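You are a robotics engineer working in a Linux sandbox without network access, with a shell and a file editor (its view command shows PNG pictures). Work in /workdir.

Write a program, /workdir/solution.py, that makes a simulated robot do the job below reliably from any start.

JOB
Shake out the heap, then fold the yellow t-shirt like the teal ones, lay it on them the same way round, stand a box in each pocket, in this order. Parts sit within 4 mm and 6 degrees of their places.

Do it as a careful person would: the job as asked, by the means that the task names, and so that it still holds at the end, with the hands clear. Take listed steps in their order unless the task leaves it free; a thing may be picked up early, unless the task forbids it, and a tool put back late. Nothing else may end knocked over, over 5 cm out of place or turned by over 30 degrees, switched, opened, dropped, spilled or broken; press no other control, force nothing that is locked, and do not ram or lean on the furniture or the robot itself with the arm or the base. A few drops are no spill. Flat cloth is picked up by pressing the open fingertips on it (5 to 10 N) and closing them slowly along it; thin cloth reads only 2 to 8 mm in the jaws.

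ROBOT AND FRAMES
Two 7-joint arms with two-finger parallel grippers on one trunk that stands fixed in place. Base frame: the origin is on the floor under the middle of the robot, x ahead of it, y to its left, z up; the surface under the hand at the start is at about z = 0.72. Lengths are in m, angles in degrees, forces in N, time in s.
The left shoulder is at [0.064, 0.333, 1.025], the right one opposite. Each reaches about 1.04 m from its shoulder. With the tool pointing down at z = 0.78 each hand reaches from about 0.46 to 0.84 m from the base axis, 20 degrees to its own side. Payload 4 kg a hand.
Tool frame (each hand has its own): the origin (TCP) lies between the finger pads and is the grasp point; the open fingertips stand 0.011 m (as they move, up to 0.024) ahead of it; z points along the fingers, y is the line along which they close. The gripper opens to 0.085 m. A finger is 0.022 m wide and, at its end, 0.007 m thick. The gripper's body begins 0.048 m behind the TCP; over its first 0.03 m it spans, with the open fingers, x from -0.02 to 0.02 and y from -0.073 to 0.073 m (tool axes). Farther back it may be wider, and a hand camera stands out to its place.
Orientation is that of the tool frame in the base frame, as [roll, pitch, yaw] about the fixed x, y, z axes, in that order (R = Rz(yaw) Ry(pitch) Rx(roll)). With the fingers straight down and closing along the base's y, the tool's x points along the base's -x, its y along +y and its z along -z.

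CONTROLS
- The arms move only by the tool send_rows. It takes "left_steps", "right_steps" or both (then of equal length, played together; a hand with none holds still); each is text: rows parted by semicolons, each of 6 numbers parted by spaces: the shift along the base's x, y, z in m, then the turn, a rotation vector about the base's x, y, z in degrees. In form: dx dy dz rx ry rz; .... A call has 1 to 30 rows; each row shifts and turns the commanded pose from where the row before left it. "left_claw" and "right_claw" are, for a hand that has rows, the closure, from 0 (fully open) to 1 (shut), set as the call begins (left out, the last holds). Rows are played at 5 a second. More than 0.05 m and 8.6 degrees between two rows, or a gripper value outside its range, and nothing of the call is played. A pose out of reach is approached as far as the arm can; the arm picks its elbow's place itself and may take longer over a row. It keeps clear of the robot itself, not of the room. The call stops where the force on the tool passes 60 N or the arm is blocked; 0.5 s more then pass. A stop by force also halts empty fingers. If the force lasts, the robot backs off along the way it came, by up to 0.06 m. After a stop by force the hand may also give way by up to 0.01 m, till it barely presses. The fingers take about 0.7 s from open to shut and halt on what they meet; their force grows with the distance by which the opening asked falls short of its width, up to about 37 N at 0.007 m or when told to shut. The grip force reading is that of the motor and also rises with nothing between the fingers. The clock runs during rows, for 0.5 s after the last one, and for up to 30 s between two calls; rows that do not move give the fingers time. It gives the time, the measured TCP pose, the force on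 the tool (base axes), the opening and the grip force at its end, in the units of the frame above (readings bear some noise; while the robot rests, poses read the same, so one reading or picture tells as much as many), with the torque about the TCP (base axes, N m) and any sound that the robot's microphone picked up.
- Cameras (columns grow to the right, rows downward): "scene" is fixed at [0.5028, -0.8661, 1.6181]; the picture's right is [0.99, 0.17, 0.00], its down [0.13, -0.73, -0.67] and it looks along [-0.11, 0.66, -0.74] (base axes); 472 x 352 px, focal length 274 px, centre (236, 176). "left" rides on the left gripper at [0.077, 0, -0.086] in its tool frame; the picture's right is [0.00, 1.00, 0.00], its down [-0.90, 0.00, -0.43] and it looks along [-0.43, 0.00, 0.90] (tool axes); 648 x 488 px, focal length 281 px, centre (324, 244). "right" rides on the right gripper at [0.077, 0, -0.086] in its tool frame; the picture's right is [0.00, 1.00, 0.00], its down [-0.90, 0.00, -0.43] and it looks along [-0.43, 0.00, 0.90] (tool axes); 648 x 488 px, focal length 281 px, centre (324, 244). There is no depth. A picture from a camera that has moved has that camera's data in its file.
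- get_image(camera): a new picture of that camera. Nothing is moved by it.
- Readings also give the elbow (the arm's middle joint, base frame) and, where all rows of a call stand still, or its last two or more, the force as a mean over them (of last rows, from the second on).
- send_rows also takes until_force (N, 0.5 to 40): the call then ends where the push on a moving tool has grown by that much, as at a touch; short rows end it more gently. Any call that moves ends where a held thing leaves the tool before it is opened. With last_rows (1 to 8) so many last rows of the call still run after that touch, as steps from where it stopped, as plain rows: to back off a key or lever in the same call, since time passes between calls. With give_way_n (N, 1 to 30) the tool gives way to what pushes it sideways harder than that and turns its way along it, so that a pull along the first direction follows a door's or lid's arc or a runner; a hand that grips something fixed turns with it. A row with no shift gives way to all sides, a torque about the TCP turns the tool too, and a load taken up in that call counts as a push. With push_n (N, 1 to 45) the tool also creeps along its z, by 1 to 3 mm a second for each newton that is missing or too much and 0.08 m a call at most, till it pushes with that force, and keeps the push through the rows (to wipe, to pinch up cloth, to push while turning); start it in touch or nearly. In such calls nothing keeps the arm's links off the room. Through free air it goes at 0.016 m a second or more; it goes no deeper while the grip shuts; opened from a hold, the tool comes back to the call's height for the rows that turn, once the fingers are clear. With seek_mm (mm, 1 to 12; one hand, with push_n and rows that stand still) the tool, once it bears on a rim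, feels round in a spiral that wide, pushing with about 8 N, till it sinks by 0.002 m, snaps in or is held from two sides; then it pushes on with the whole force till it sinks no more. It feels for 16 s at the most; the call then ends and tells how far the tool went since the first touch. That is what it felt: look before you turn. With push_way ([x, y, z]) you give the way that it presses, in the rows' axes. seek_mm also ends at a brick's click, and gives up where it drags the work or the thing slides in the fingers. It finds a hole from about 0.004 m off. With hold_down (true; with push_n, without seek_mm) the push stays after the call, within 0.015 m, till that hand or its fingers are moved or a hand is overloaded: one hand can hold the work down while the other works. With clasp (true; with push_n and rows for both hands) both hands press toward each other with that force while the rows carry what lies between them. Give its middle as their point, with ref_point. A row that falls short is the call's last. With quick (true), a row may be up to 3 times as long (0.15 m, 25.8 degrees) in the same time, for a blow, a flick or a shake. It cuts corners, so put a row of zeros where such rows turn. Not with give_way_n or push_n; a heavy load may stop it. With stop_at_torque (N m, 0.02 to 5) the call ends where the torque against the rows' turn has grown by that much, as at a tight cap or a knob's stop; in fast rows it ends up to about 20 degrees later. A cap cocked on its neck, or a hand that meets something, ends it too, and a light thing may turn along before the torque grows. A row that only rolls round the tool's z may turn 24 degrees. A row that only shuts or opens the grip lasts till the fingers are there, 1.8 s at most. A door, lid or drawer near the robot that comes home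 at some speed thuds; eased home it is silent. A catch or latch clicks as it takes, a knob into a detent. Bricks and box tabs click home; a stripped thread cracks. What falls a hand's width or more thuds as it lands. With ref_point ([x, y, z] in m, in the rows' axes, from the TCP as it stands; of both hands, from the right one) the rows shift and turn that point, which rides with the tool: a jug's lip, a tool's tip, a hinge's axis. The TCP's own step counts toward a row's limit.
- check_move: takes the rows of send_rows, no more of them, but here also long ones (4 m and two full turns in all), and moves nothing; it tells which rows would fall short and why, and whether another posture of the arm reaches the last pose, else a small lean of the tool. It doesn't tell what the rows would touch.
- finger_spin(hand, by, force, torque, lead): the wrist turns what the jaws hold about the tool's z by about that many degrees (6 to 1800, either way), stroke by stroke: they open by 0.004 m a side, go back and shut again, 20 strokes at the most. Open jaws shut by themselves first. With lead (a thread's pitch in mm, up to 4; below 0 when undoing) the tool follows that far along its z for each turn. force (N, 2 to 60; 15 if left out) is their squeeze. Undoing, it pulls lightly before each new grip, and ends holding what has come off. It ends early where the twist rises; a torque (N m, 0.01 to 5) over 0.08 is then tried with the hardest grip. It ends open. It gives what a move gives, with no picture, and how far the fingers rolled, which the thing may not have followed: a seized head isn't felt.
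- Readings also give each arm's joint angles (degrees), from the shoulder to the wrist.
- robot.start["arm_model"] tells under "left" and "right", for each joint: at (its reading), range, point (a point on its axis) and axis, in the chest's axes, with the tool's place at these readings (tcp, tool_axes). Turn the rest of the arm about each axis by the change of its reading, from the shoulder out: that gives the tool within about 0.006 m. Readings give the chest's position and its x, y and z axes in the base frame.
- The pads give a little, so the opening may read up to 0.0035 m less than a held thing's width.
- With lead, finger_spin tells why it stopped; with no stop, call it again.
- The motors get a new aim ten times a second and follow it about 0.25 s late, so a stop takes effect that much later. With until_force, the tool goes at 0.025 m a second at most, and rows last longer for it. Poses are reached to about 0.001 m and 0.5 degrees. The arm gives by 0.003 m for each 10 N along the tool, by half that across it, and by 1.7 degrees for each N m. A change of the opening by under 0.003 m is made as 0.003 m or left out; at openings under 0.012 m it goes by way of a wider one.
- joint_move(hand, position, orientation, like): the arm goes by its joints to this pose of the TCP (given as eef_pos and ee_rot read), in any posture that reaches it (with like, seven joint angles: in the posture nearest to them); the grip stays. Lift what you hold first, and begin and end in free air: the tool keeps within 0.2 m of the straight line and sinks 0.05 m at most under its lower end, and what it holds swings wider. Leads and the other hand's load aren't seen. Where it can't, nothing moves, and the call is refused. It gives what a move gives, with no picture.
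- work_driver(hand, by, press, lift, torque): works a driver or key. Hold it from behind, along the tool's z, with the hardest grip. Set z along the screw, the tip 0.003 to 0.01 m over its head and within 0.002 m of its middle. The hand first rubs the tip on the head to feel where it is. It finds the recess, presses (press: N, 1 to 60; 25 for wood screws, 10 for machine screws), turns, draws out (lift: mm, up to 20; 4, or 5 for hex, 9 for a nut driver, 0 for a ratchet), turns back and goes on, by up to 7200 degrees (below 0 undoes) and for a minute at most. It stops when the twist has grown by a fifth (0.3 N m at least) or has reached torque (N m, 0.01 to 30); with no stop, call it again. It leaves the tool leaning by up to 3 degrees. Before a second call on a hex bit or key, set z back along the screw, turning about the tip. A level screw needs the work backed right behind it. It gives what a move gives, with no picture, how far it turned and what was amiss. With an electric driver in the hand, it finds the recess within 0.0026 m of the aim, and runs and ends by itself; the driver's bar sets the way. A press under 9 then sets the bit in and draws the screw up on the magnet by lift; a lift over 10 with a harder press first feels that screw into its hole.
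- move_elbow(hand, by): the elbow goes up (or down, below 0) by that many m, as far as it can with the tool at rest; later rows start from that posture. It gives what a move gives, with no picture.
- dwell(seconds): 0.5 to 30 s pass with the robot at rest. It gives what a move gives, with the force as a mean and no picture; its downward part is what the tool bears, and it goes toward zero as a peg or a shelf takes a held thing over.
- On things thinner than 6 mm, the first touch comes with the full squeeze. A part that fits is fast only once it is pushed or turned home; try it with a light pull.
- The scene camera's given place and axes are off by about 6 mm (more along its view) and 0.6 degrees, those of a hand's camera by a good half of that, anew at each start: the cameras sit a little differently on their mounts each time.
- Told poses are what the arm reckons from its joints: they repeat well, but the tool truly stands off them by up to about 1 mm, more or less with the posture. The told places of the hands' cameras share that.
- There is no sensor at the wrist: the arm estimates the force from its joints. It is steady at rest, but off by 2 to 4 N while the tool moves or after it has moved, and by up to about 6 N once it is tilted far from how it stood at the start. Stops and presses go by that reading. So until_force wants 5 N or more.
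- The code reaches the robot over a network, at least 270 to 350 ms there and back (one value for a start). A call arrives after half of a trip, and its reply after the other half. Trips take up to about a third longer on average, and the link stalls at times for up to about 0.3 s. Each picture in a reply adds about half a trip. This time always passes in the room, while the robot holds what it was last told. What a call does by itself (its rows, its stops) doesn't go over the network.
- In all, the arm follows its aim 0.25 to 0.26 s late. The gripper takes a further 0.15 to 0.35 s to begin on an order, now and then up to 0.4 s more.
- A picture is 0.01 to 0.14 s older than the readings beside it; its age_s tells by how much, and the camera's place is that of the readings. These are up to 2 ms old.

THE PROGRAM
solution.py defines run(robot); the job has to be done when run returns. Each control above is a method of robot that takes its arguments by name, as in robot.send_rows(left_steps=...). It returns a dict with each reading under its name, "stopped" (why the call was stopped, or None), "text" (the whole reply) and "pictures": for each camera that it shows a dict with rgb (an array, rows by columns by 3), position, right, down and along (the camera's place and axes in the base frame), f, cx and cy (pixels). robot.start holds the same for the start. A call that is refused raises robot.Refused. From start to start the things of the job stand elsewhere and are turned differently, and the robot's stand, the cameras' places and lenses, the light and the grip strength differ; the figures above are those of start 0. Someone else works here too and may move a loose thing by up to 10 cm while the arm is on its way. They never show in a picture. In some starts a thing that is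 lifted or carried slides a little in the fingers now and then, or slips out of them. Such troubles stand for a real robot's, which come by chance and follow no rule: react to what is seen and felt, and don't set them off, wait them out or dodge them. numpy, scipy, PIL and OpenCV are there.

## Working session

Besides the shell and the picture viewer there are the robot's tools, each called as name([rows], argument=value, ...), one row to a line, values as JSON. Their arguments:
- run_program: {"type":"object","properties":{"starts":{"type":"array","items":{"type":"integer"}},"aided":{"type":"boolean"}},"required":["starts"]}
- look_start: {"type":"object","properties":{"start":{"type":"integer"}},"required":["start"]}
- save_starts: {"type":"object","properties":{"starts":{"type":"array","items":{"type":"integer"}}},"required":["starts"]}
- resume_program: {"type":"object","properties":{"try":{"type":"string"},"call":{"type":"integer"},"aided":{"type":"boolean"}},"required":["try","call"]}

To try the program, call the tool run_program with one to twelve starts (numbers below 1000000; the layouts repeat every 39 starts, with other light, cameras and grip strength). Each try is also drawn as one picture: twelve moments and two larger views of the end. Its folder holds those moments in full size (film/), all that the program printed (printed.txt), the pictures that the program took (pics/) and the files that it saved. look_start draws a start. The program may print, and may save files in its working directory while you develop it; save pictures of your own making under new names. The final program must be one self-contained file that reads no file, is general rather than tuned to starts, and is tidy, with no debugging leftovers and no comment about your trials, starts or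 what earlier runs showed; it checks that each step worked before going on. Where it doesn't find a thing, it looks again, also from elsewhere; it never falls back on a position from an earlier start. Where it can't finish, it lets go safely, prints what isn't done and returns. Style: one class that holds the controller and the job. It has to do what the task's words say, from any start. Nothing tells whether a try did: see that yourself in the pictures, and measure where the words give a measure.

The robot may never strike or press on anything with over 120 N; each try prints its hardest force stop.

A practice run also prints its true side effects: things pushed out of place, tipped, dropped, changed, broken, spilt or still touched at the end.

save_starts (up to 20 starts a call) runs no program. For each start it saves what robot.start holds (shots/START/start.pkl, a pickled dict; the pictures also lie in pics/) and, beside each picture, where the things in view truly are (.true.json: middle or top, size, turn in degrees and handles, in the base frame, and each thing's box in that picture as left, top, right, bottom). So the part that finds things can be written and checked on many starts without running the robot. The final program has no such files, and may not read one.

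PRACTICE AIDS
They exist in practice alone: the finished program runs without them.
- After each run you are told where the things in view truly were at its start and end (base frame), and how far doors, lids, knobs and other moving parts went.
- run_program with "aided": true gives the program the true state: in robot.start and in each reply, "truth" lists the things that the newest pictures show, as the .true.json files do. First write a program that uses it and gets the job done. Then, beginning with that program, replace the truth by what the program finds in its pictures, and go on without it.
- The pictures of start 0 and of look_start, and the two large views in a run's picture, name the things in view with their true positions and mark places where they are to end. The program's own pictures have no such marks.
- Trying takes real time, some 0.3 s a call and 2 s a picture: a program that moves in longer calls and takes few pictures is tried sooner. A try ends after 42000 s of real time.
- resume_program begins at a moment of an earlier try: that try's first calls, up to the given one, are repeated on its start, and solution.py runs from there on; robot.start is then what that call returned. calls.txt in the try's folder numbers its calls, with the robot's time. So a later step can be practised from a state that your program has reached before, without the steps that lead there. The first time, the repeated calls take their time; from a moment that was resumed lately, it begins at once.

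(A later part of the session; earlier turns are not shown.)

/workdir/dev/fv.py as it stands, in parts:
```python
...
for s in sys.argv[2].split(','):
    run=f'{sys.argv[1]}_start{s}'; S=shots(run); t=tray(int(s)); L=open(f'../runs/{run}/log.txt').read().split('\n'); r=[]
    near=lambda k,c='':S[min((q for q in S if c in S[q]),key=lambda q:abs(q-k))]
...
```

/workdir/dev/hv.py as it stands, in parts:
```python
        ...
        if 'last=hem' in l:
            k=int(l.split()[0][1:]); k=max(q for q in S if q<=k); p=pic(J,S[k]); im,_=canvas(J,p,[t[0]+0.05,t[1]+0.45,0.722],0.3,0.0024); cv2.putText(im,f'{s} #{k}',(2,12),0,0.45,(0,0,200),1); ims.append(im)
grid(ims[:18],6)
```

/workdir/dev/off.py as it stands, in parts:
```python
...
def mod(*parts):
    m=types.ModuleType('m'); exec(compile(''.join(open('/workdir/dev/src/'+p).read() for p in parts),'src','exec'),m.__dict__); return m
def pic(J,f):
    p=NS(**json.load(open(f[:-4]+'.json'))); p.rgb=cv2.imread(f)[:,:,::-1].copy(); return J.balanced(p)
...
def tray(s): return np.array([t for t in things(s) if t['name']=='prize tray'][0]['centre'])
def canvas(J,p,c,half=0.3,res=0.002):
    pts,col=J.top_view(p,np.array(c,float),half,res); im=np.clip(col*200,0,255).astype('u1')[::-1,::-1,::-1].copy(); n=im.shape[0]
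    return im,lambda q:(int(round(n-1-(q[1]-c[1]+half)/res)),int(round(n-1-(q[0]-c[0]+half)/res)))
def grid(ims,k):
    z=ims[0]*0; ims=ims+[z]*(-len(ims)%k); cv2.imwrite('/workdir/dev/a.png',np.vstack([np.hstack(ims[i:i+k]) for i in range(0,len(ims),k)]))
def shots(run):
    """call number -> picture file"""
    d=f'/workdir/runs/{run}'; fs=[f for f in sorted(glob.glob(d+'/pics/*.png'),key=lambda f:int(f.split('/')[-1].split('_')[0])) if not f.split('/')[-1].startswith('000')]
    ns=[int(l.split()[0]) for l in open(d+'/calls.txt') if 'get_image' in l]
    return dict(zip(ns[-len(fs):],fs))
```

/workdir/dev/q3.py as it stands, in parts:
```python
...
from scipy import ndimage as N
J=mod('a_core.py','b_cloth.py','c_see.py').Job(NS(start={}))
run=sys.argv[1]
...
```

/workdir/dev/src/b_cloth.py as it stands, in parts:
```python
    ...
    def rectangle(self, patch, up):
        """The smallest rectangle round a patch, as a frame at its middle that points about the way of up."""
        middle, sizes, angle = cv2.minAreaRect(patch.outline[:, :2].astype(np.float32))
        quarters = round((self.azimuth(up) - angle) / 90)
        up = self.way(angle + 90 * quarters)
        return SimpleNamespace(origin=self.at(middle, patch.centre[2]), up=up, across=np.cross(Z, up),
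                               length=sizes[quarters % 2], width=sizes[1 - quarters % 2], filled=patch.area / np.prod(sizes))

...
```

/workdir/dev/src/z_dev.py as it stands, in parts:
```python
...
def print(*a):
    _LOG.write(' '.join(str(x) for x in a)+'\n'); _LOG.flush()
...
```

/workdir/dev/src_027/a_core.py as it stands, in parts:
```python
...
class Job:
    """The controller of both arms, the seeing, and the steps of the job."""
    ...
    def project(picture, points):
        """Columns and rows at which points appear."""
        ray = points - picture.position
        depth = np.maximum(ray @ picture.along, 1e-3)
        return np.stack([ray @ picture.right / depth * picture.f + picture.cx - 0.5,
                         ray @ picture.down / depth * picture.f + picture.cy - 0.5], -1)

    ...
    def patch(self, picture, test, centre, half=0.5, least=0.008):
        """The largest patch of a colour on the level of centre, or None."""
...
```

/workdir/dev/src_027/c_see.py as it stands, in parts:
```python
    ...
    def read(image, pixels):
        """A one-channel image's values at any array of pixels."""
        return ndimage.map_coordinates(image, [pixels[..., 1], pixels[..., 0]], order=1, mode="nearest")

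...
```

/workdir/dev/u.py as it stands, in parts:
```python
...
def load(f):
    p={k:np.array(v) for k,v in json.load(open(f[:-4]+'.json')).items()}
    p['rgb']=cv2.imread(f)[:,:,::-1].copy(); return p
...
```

View /workdir/dev/a.png

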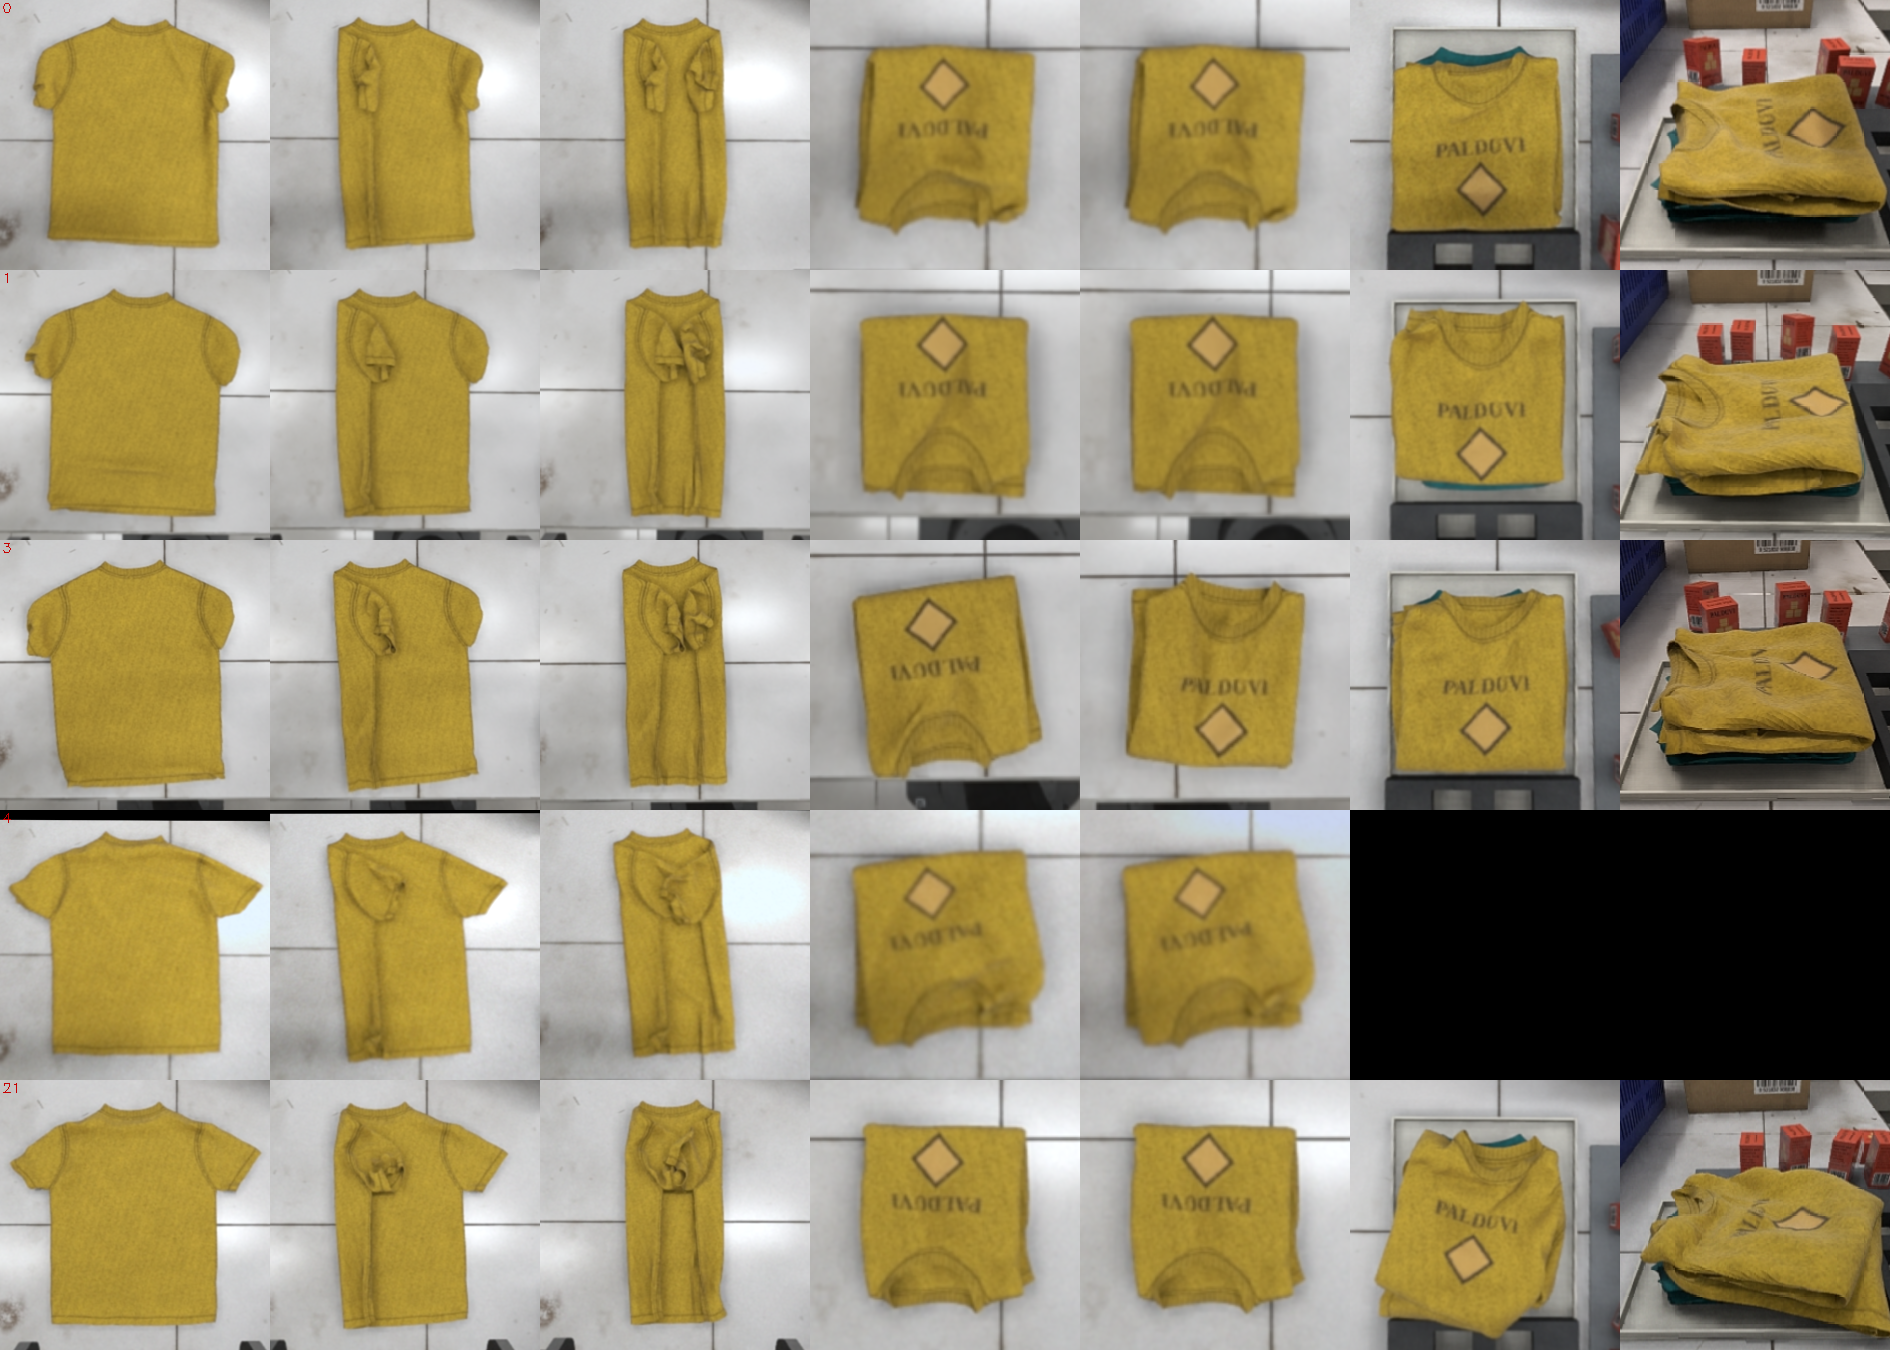

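```bash
cd /workdir/dev; python3 fv.py 030 8,6,32,11,14,24 0 250
```

```text
(no output)
```

View /workdir/dev/a.png

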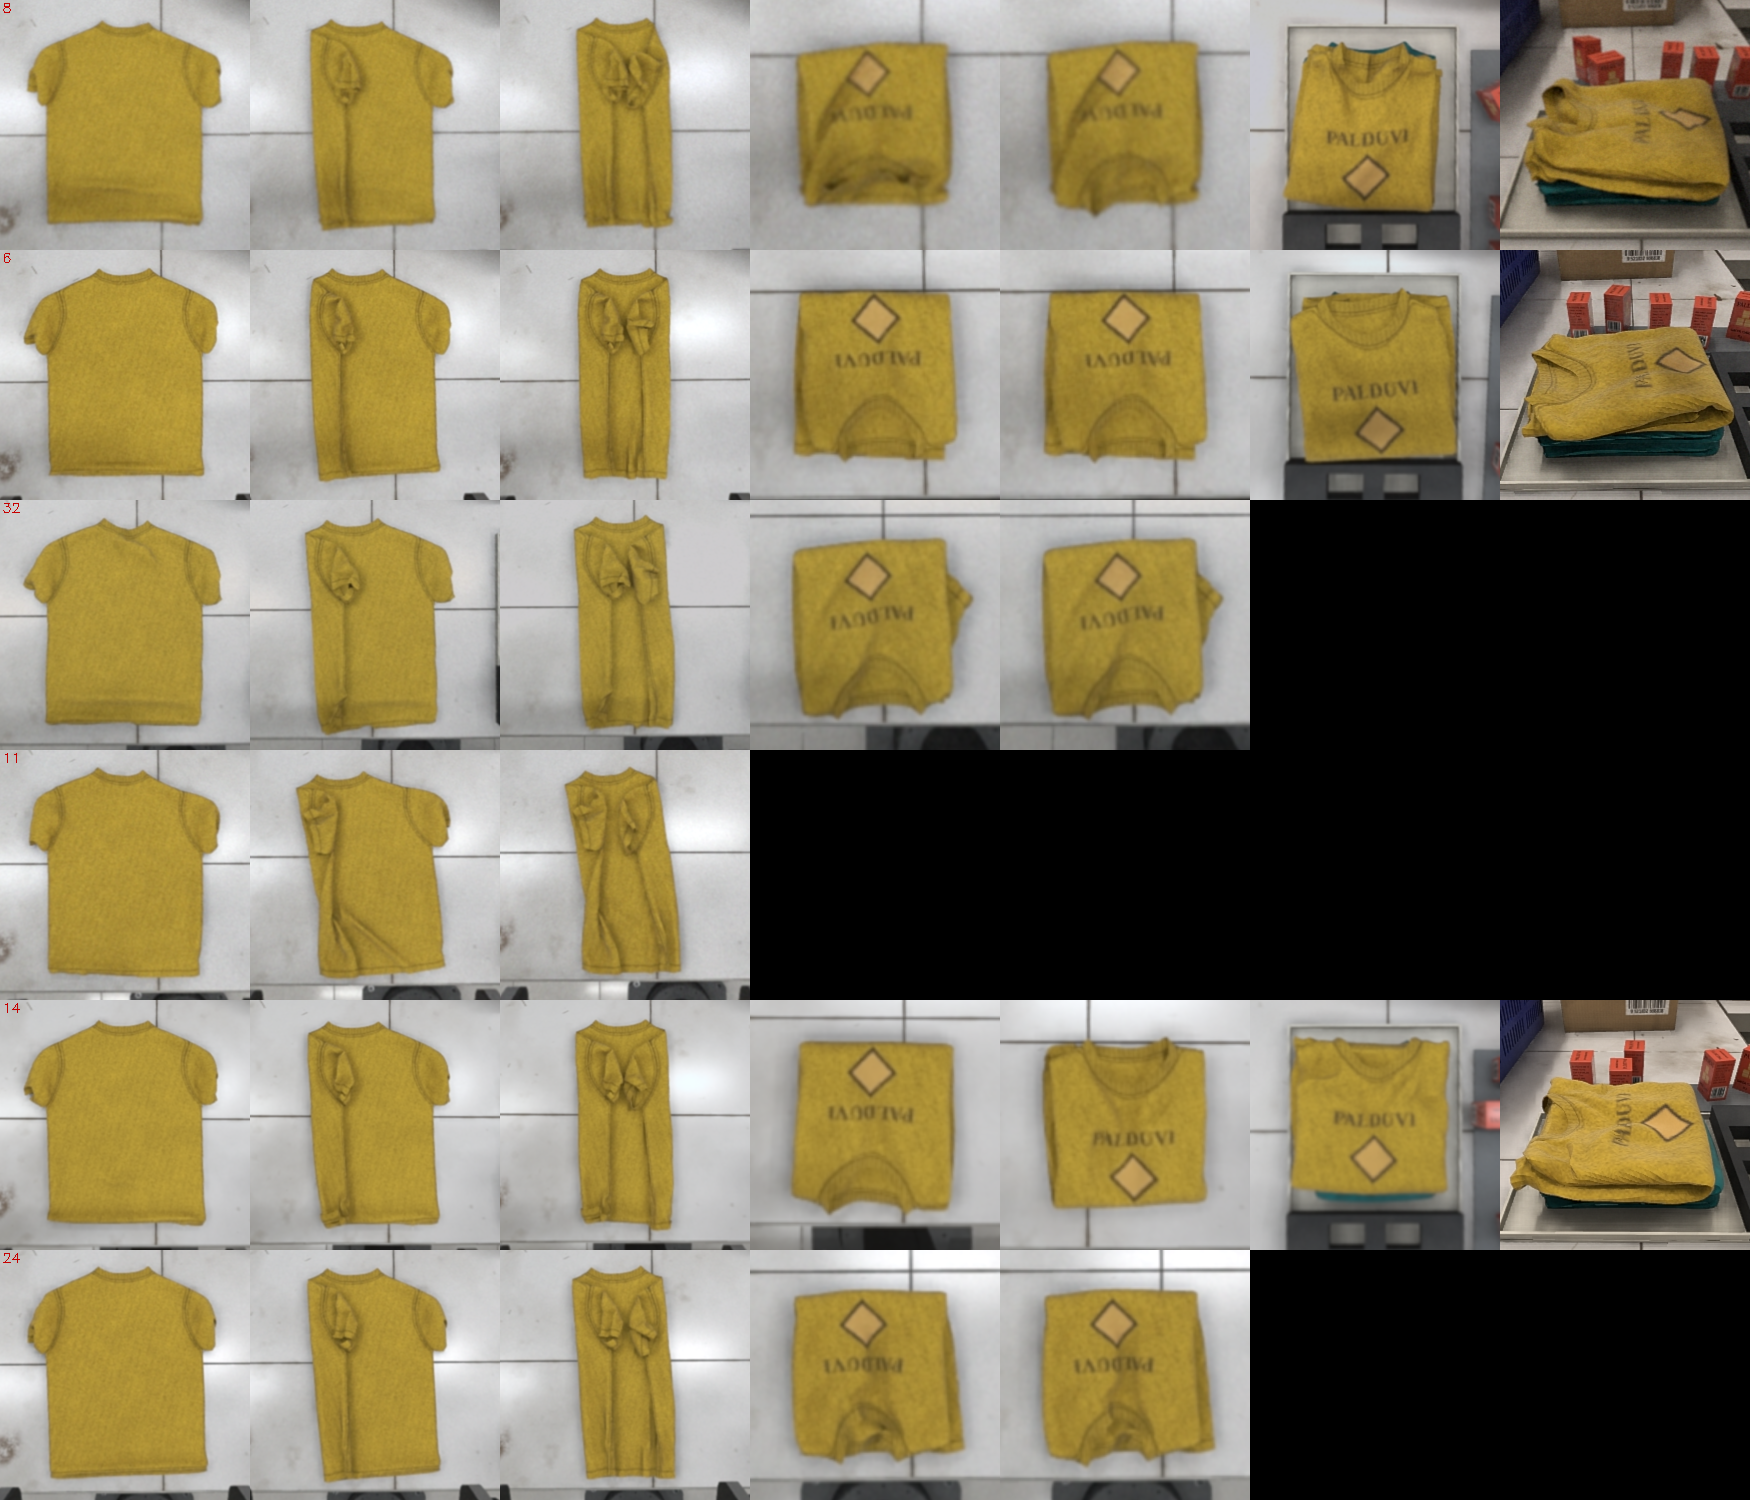

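```bash
cd /workdir/dev; cat > pk.py <<'E'
from off import *
# pk.py run starts : the peek pictures
ims=[]; J=mod('a_core.py').Job(NS(start={}))
for s in sys.argv[2].split(','):
    run=f'{sys.argv[1]}_start{s}'; S=shots(run); t=tray(int(s))
    ks=[int(l.split()[0][1:]) for l in open(f'../runs/{run}/log.txt') if 'peek' in l][:5]; r=[]
    for k in ks:
        im=cv2.imread(S[k])
        if 'scene' in S[k]:
            c=J.project(pic(J,S[k]),np.array([t[0]-.04,t[1],.93])); im=cv2.getRectSubPix(im,(120,100),(float(c[0]),float(c[1])))
        else: im=im[60:440,100:556]
        im=cv2.resize(im,(312,260),interpolation=cv2.INTER_AREA); cv2.putText(im,f'{s} #{k}',(2,12),0,.45,(0,0,255),1); r.append(im)
    ims+=r+[r[0]*0]*(5-len(r))
grid(ims,5)
E
python3 pk.py 030 0,3,1,6,14
```

```text
(no output)
```

View /workdir/dev/a.png

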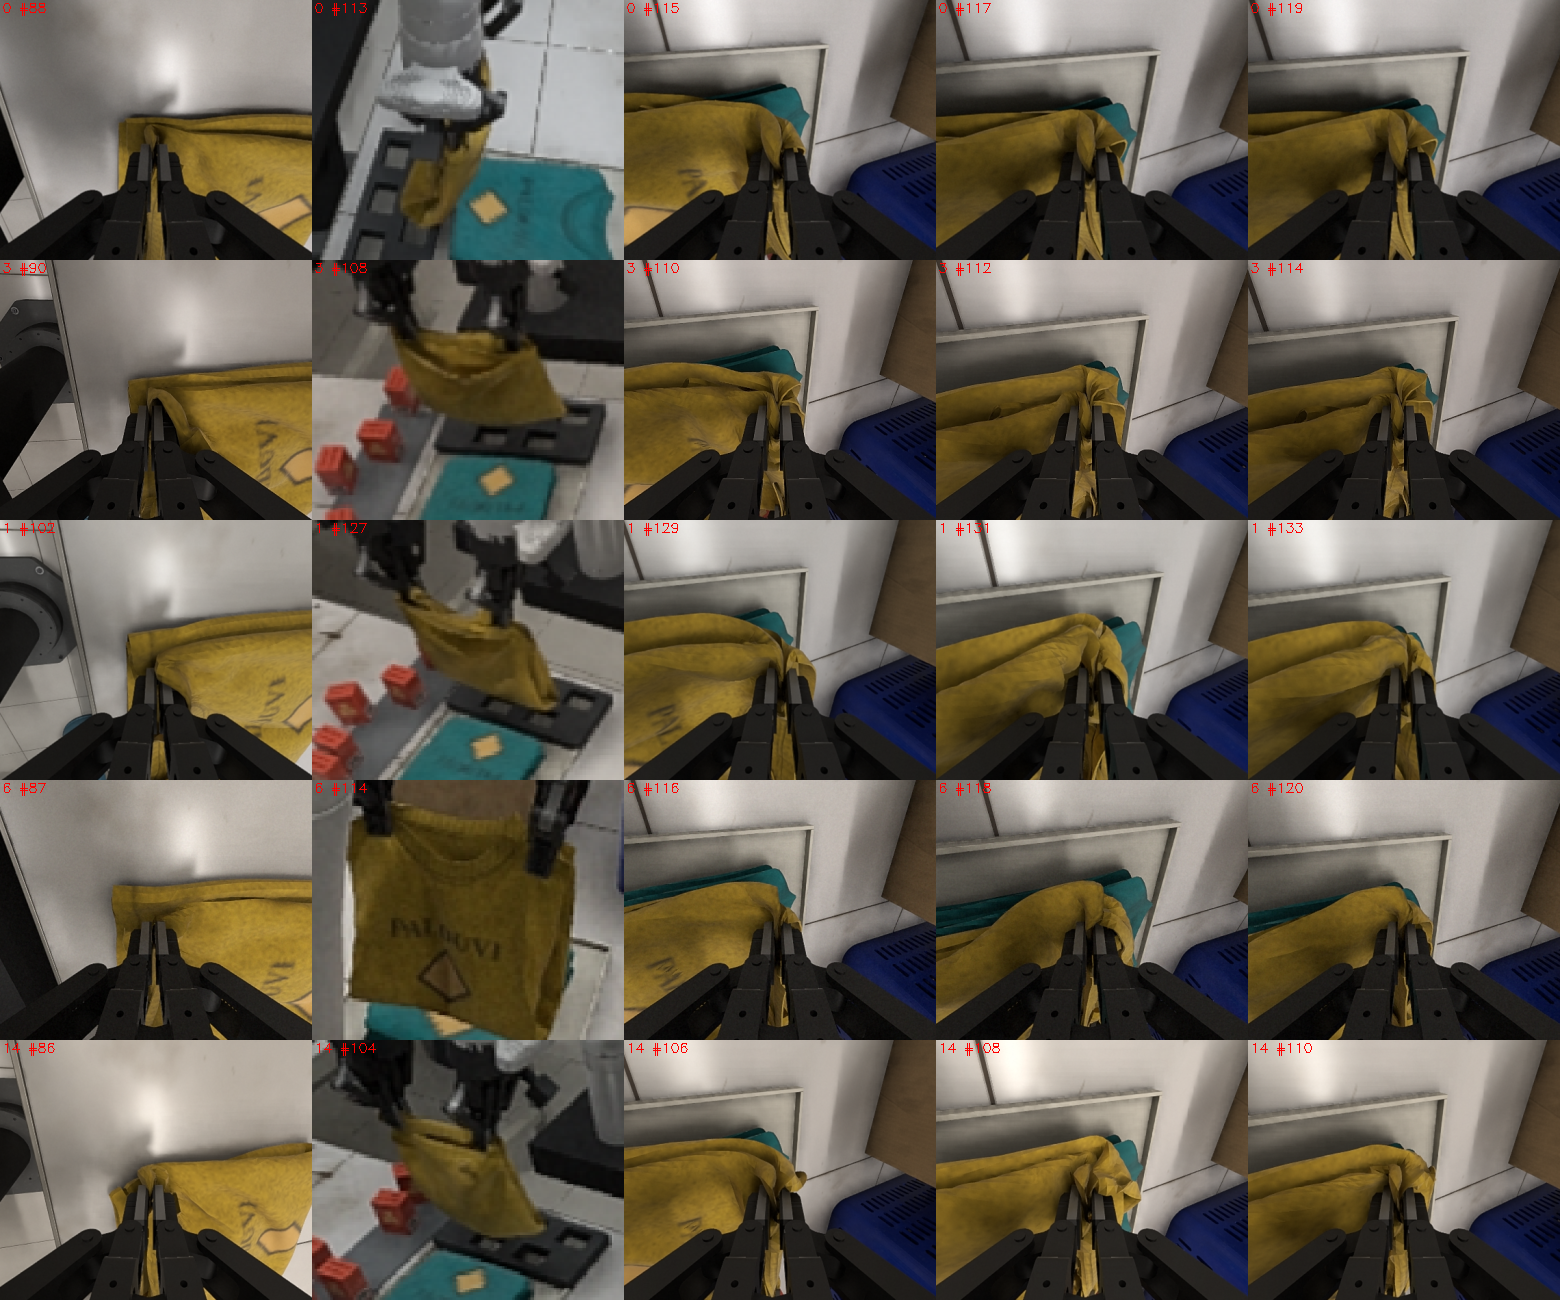

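```bash
cd /workdir/dev; cat > en.py <<'E'
from off import *
# en.py run starts [which] [px]: top and side view on the pile
J=mod('a_core.py').Job(NS(start={})); ims=[]; w=int(sys.argv[3]) if len(sys.argv)>3 else -1; n=int(sys.argv[4]) if len(sys.argv)>4 else 400
for s in sys.argv[2].split(','):
    run=f'{sys.argv[1]}_start{s}'; S=shots(run); t=tray(int(s)); L=open(f'../runs/{run}/log.txt').read().split('\n')
    near=lambda k,c='':S[min((q for q in S if c in S[q]),key=lambda q:abs(q-k))]
    ks=[int(l.split()[0][1:]) for l in L if 'on pile' in l]
    if not ks: continue
    k=ks[w]; im,px=canvas(J,pic(J,near(k,'right')),[t[0]+.057,t[1]+.002,.784],.15,.3/n); im=cv2.resize(im,(n,n))
    for a,b in ((.1145,.0945),): cv2.rectangle(im,px((t[0]+.057+a,t[1]+.002+b)),px((t[0]+.057-a,t[1]+.002-b)),(255,0,0),1)
    cv2.putText(im,s,(2,14),0,.5,(0,0,200),1); ims.append(im)
    p=pic(J,near(k+2,'left')); c=J.project(p,np.array([t[0]+.057,t[1],.78])); ims.append(cv2.resize(cv2.getRectSubPix(p.rgb[:,:,::-1].copy(),(270,270),(float(c[0]),float(c[1]))),(n,n),interpolation=cv2.INTER_CUBIC))
grid(ims,4 if n>330 else 6)
E
python3 en.py 030 0,3,8,1,6,14 -1 420; python3 - <<'E'
import json
t=[t for t in json.load(open('/workdir/shots/0/pics/000_scene.true.json'))['things'] if 'shirt' in t['name']]
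for q in t: print(q)
E
```

```text
{'name': 'yellow t-shirt', 'centre': [0.706, 0.474, 0.752], 'corners': [[0.825, 0.519, 0.728], [0.753, 0.572, 0.722], [0.605, 0.405, 0.723], [0.653, 0.374, 0.724]], 'top_z': 0.831, 'own_corners': [[0.708, 0.395, 0.721], [0.702, 0.467, 0.721], [0.806, 0.521, 0.721], [0.627, 0.421, 0.721]], 'lies_open': 0.21, 'neck': [0.731, 0.558, 0.725], 'box': [295, 93, 335, 124]}
{'name': 'folded teal t-shirt', 'centre': [0.517, -0.328, 0.755], 'size': [0.189, 0.229, 0.021], 'yaw': -90.0, 'tilt': 0, 'foot_top_z': [0.745, 0.766], 'box': [232, 206, 295, 256]}
{'name': 'folded teal t-shirt', 'centre': [0.52, -0.332, 0.734], 'size': [0.189, 0.229, 0.021], 'yaw': -90.0, 'tilt': 0, 'foot_top_z': [0.722, 0.746], 'box': [231, 235, 293, 260]}
```

View /workdir/dev/a.png

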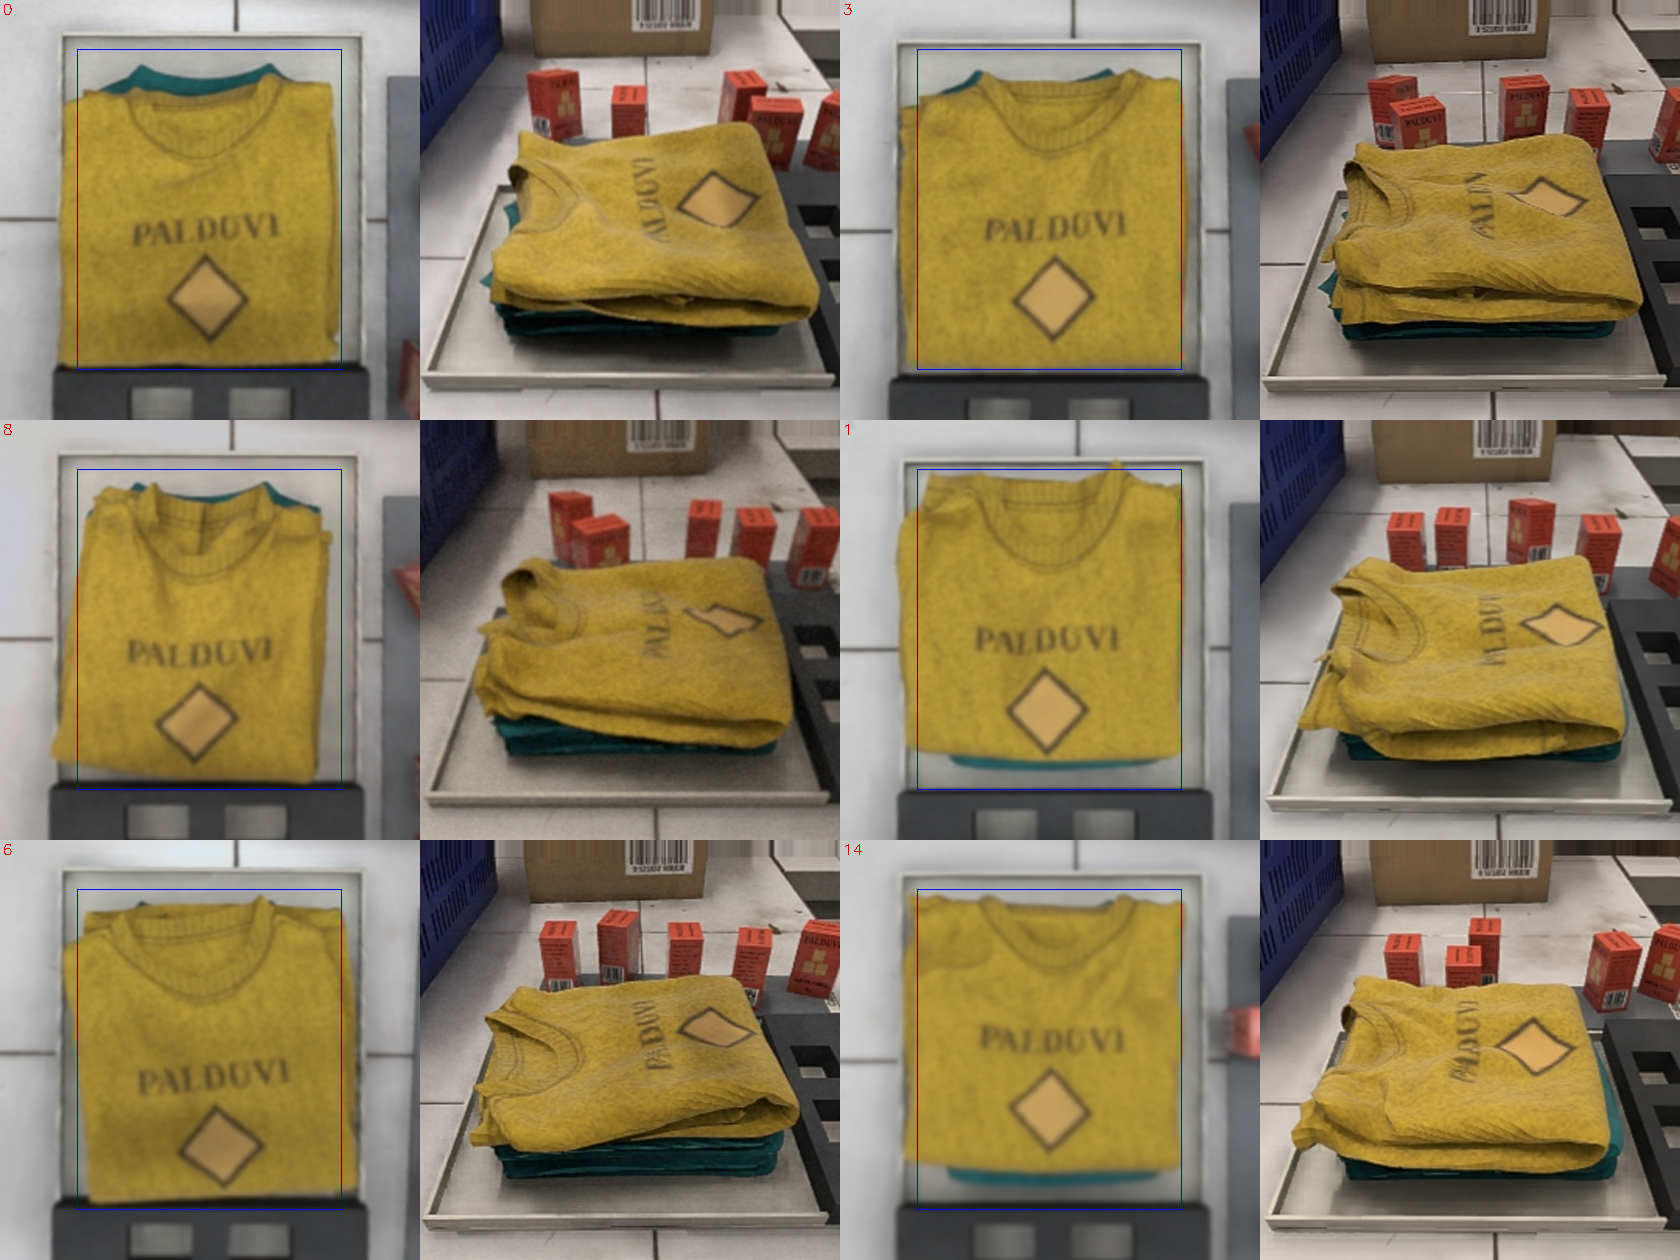

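```bash
cd /workdir/dev; cp -r src src_030; cat > sl.py <<'E'
from off import *
# sl.py run starts : zoom on the sleeves at flat / side 1 / side 2
J=mod('a_core.py').Job(NS(start={})); ims=[]; rnd=int(sys.argv[3]) if len(sys.argv)>3 else 0
for s in sys.argv[2].split(','):
    run=f'{sys.argv[1]}_start{s}'; S=shots(run); t=tray(int(s)); L=open(f'../runs/{run}/log.txt').read().split('\n'); r=[]
    near=lambda k,c='':S[min((q for q in S if c in S[q]),key=lambda q:abs(q-k))]
    ks=sorted({int(l.split()[0][1:]) for l in L if ' u+ ' in l})[:3]
    for k in ks:
        p=pic(J,near(k,'left')); sh=J.patch(p,J.is_yellow,np.array([t[0]+0.05,t[1]+0.45,0.722]),0.7)
        pts=np.array([sh.points[:,0].max()-.12,sh.centre[1],.722]); im=canvas(J,p,pts,.26,.001)[0][120:400]
        im=np.clip((im.astype(float)-0)*1.15,0,255).astype('u1'); cv2.putText(im,s,(2,14),0,.5,(0,0,200),1); r.append(im[:,:520])
    ims+=r+[r[0]*0]*(3-len(r))
grid(ims,3)
E
python3 sl.py 030 1,6,4,21
```

```text
(no output)
```

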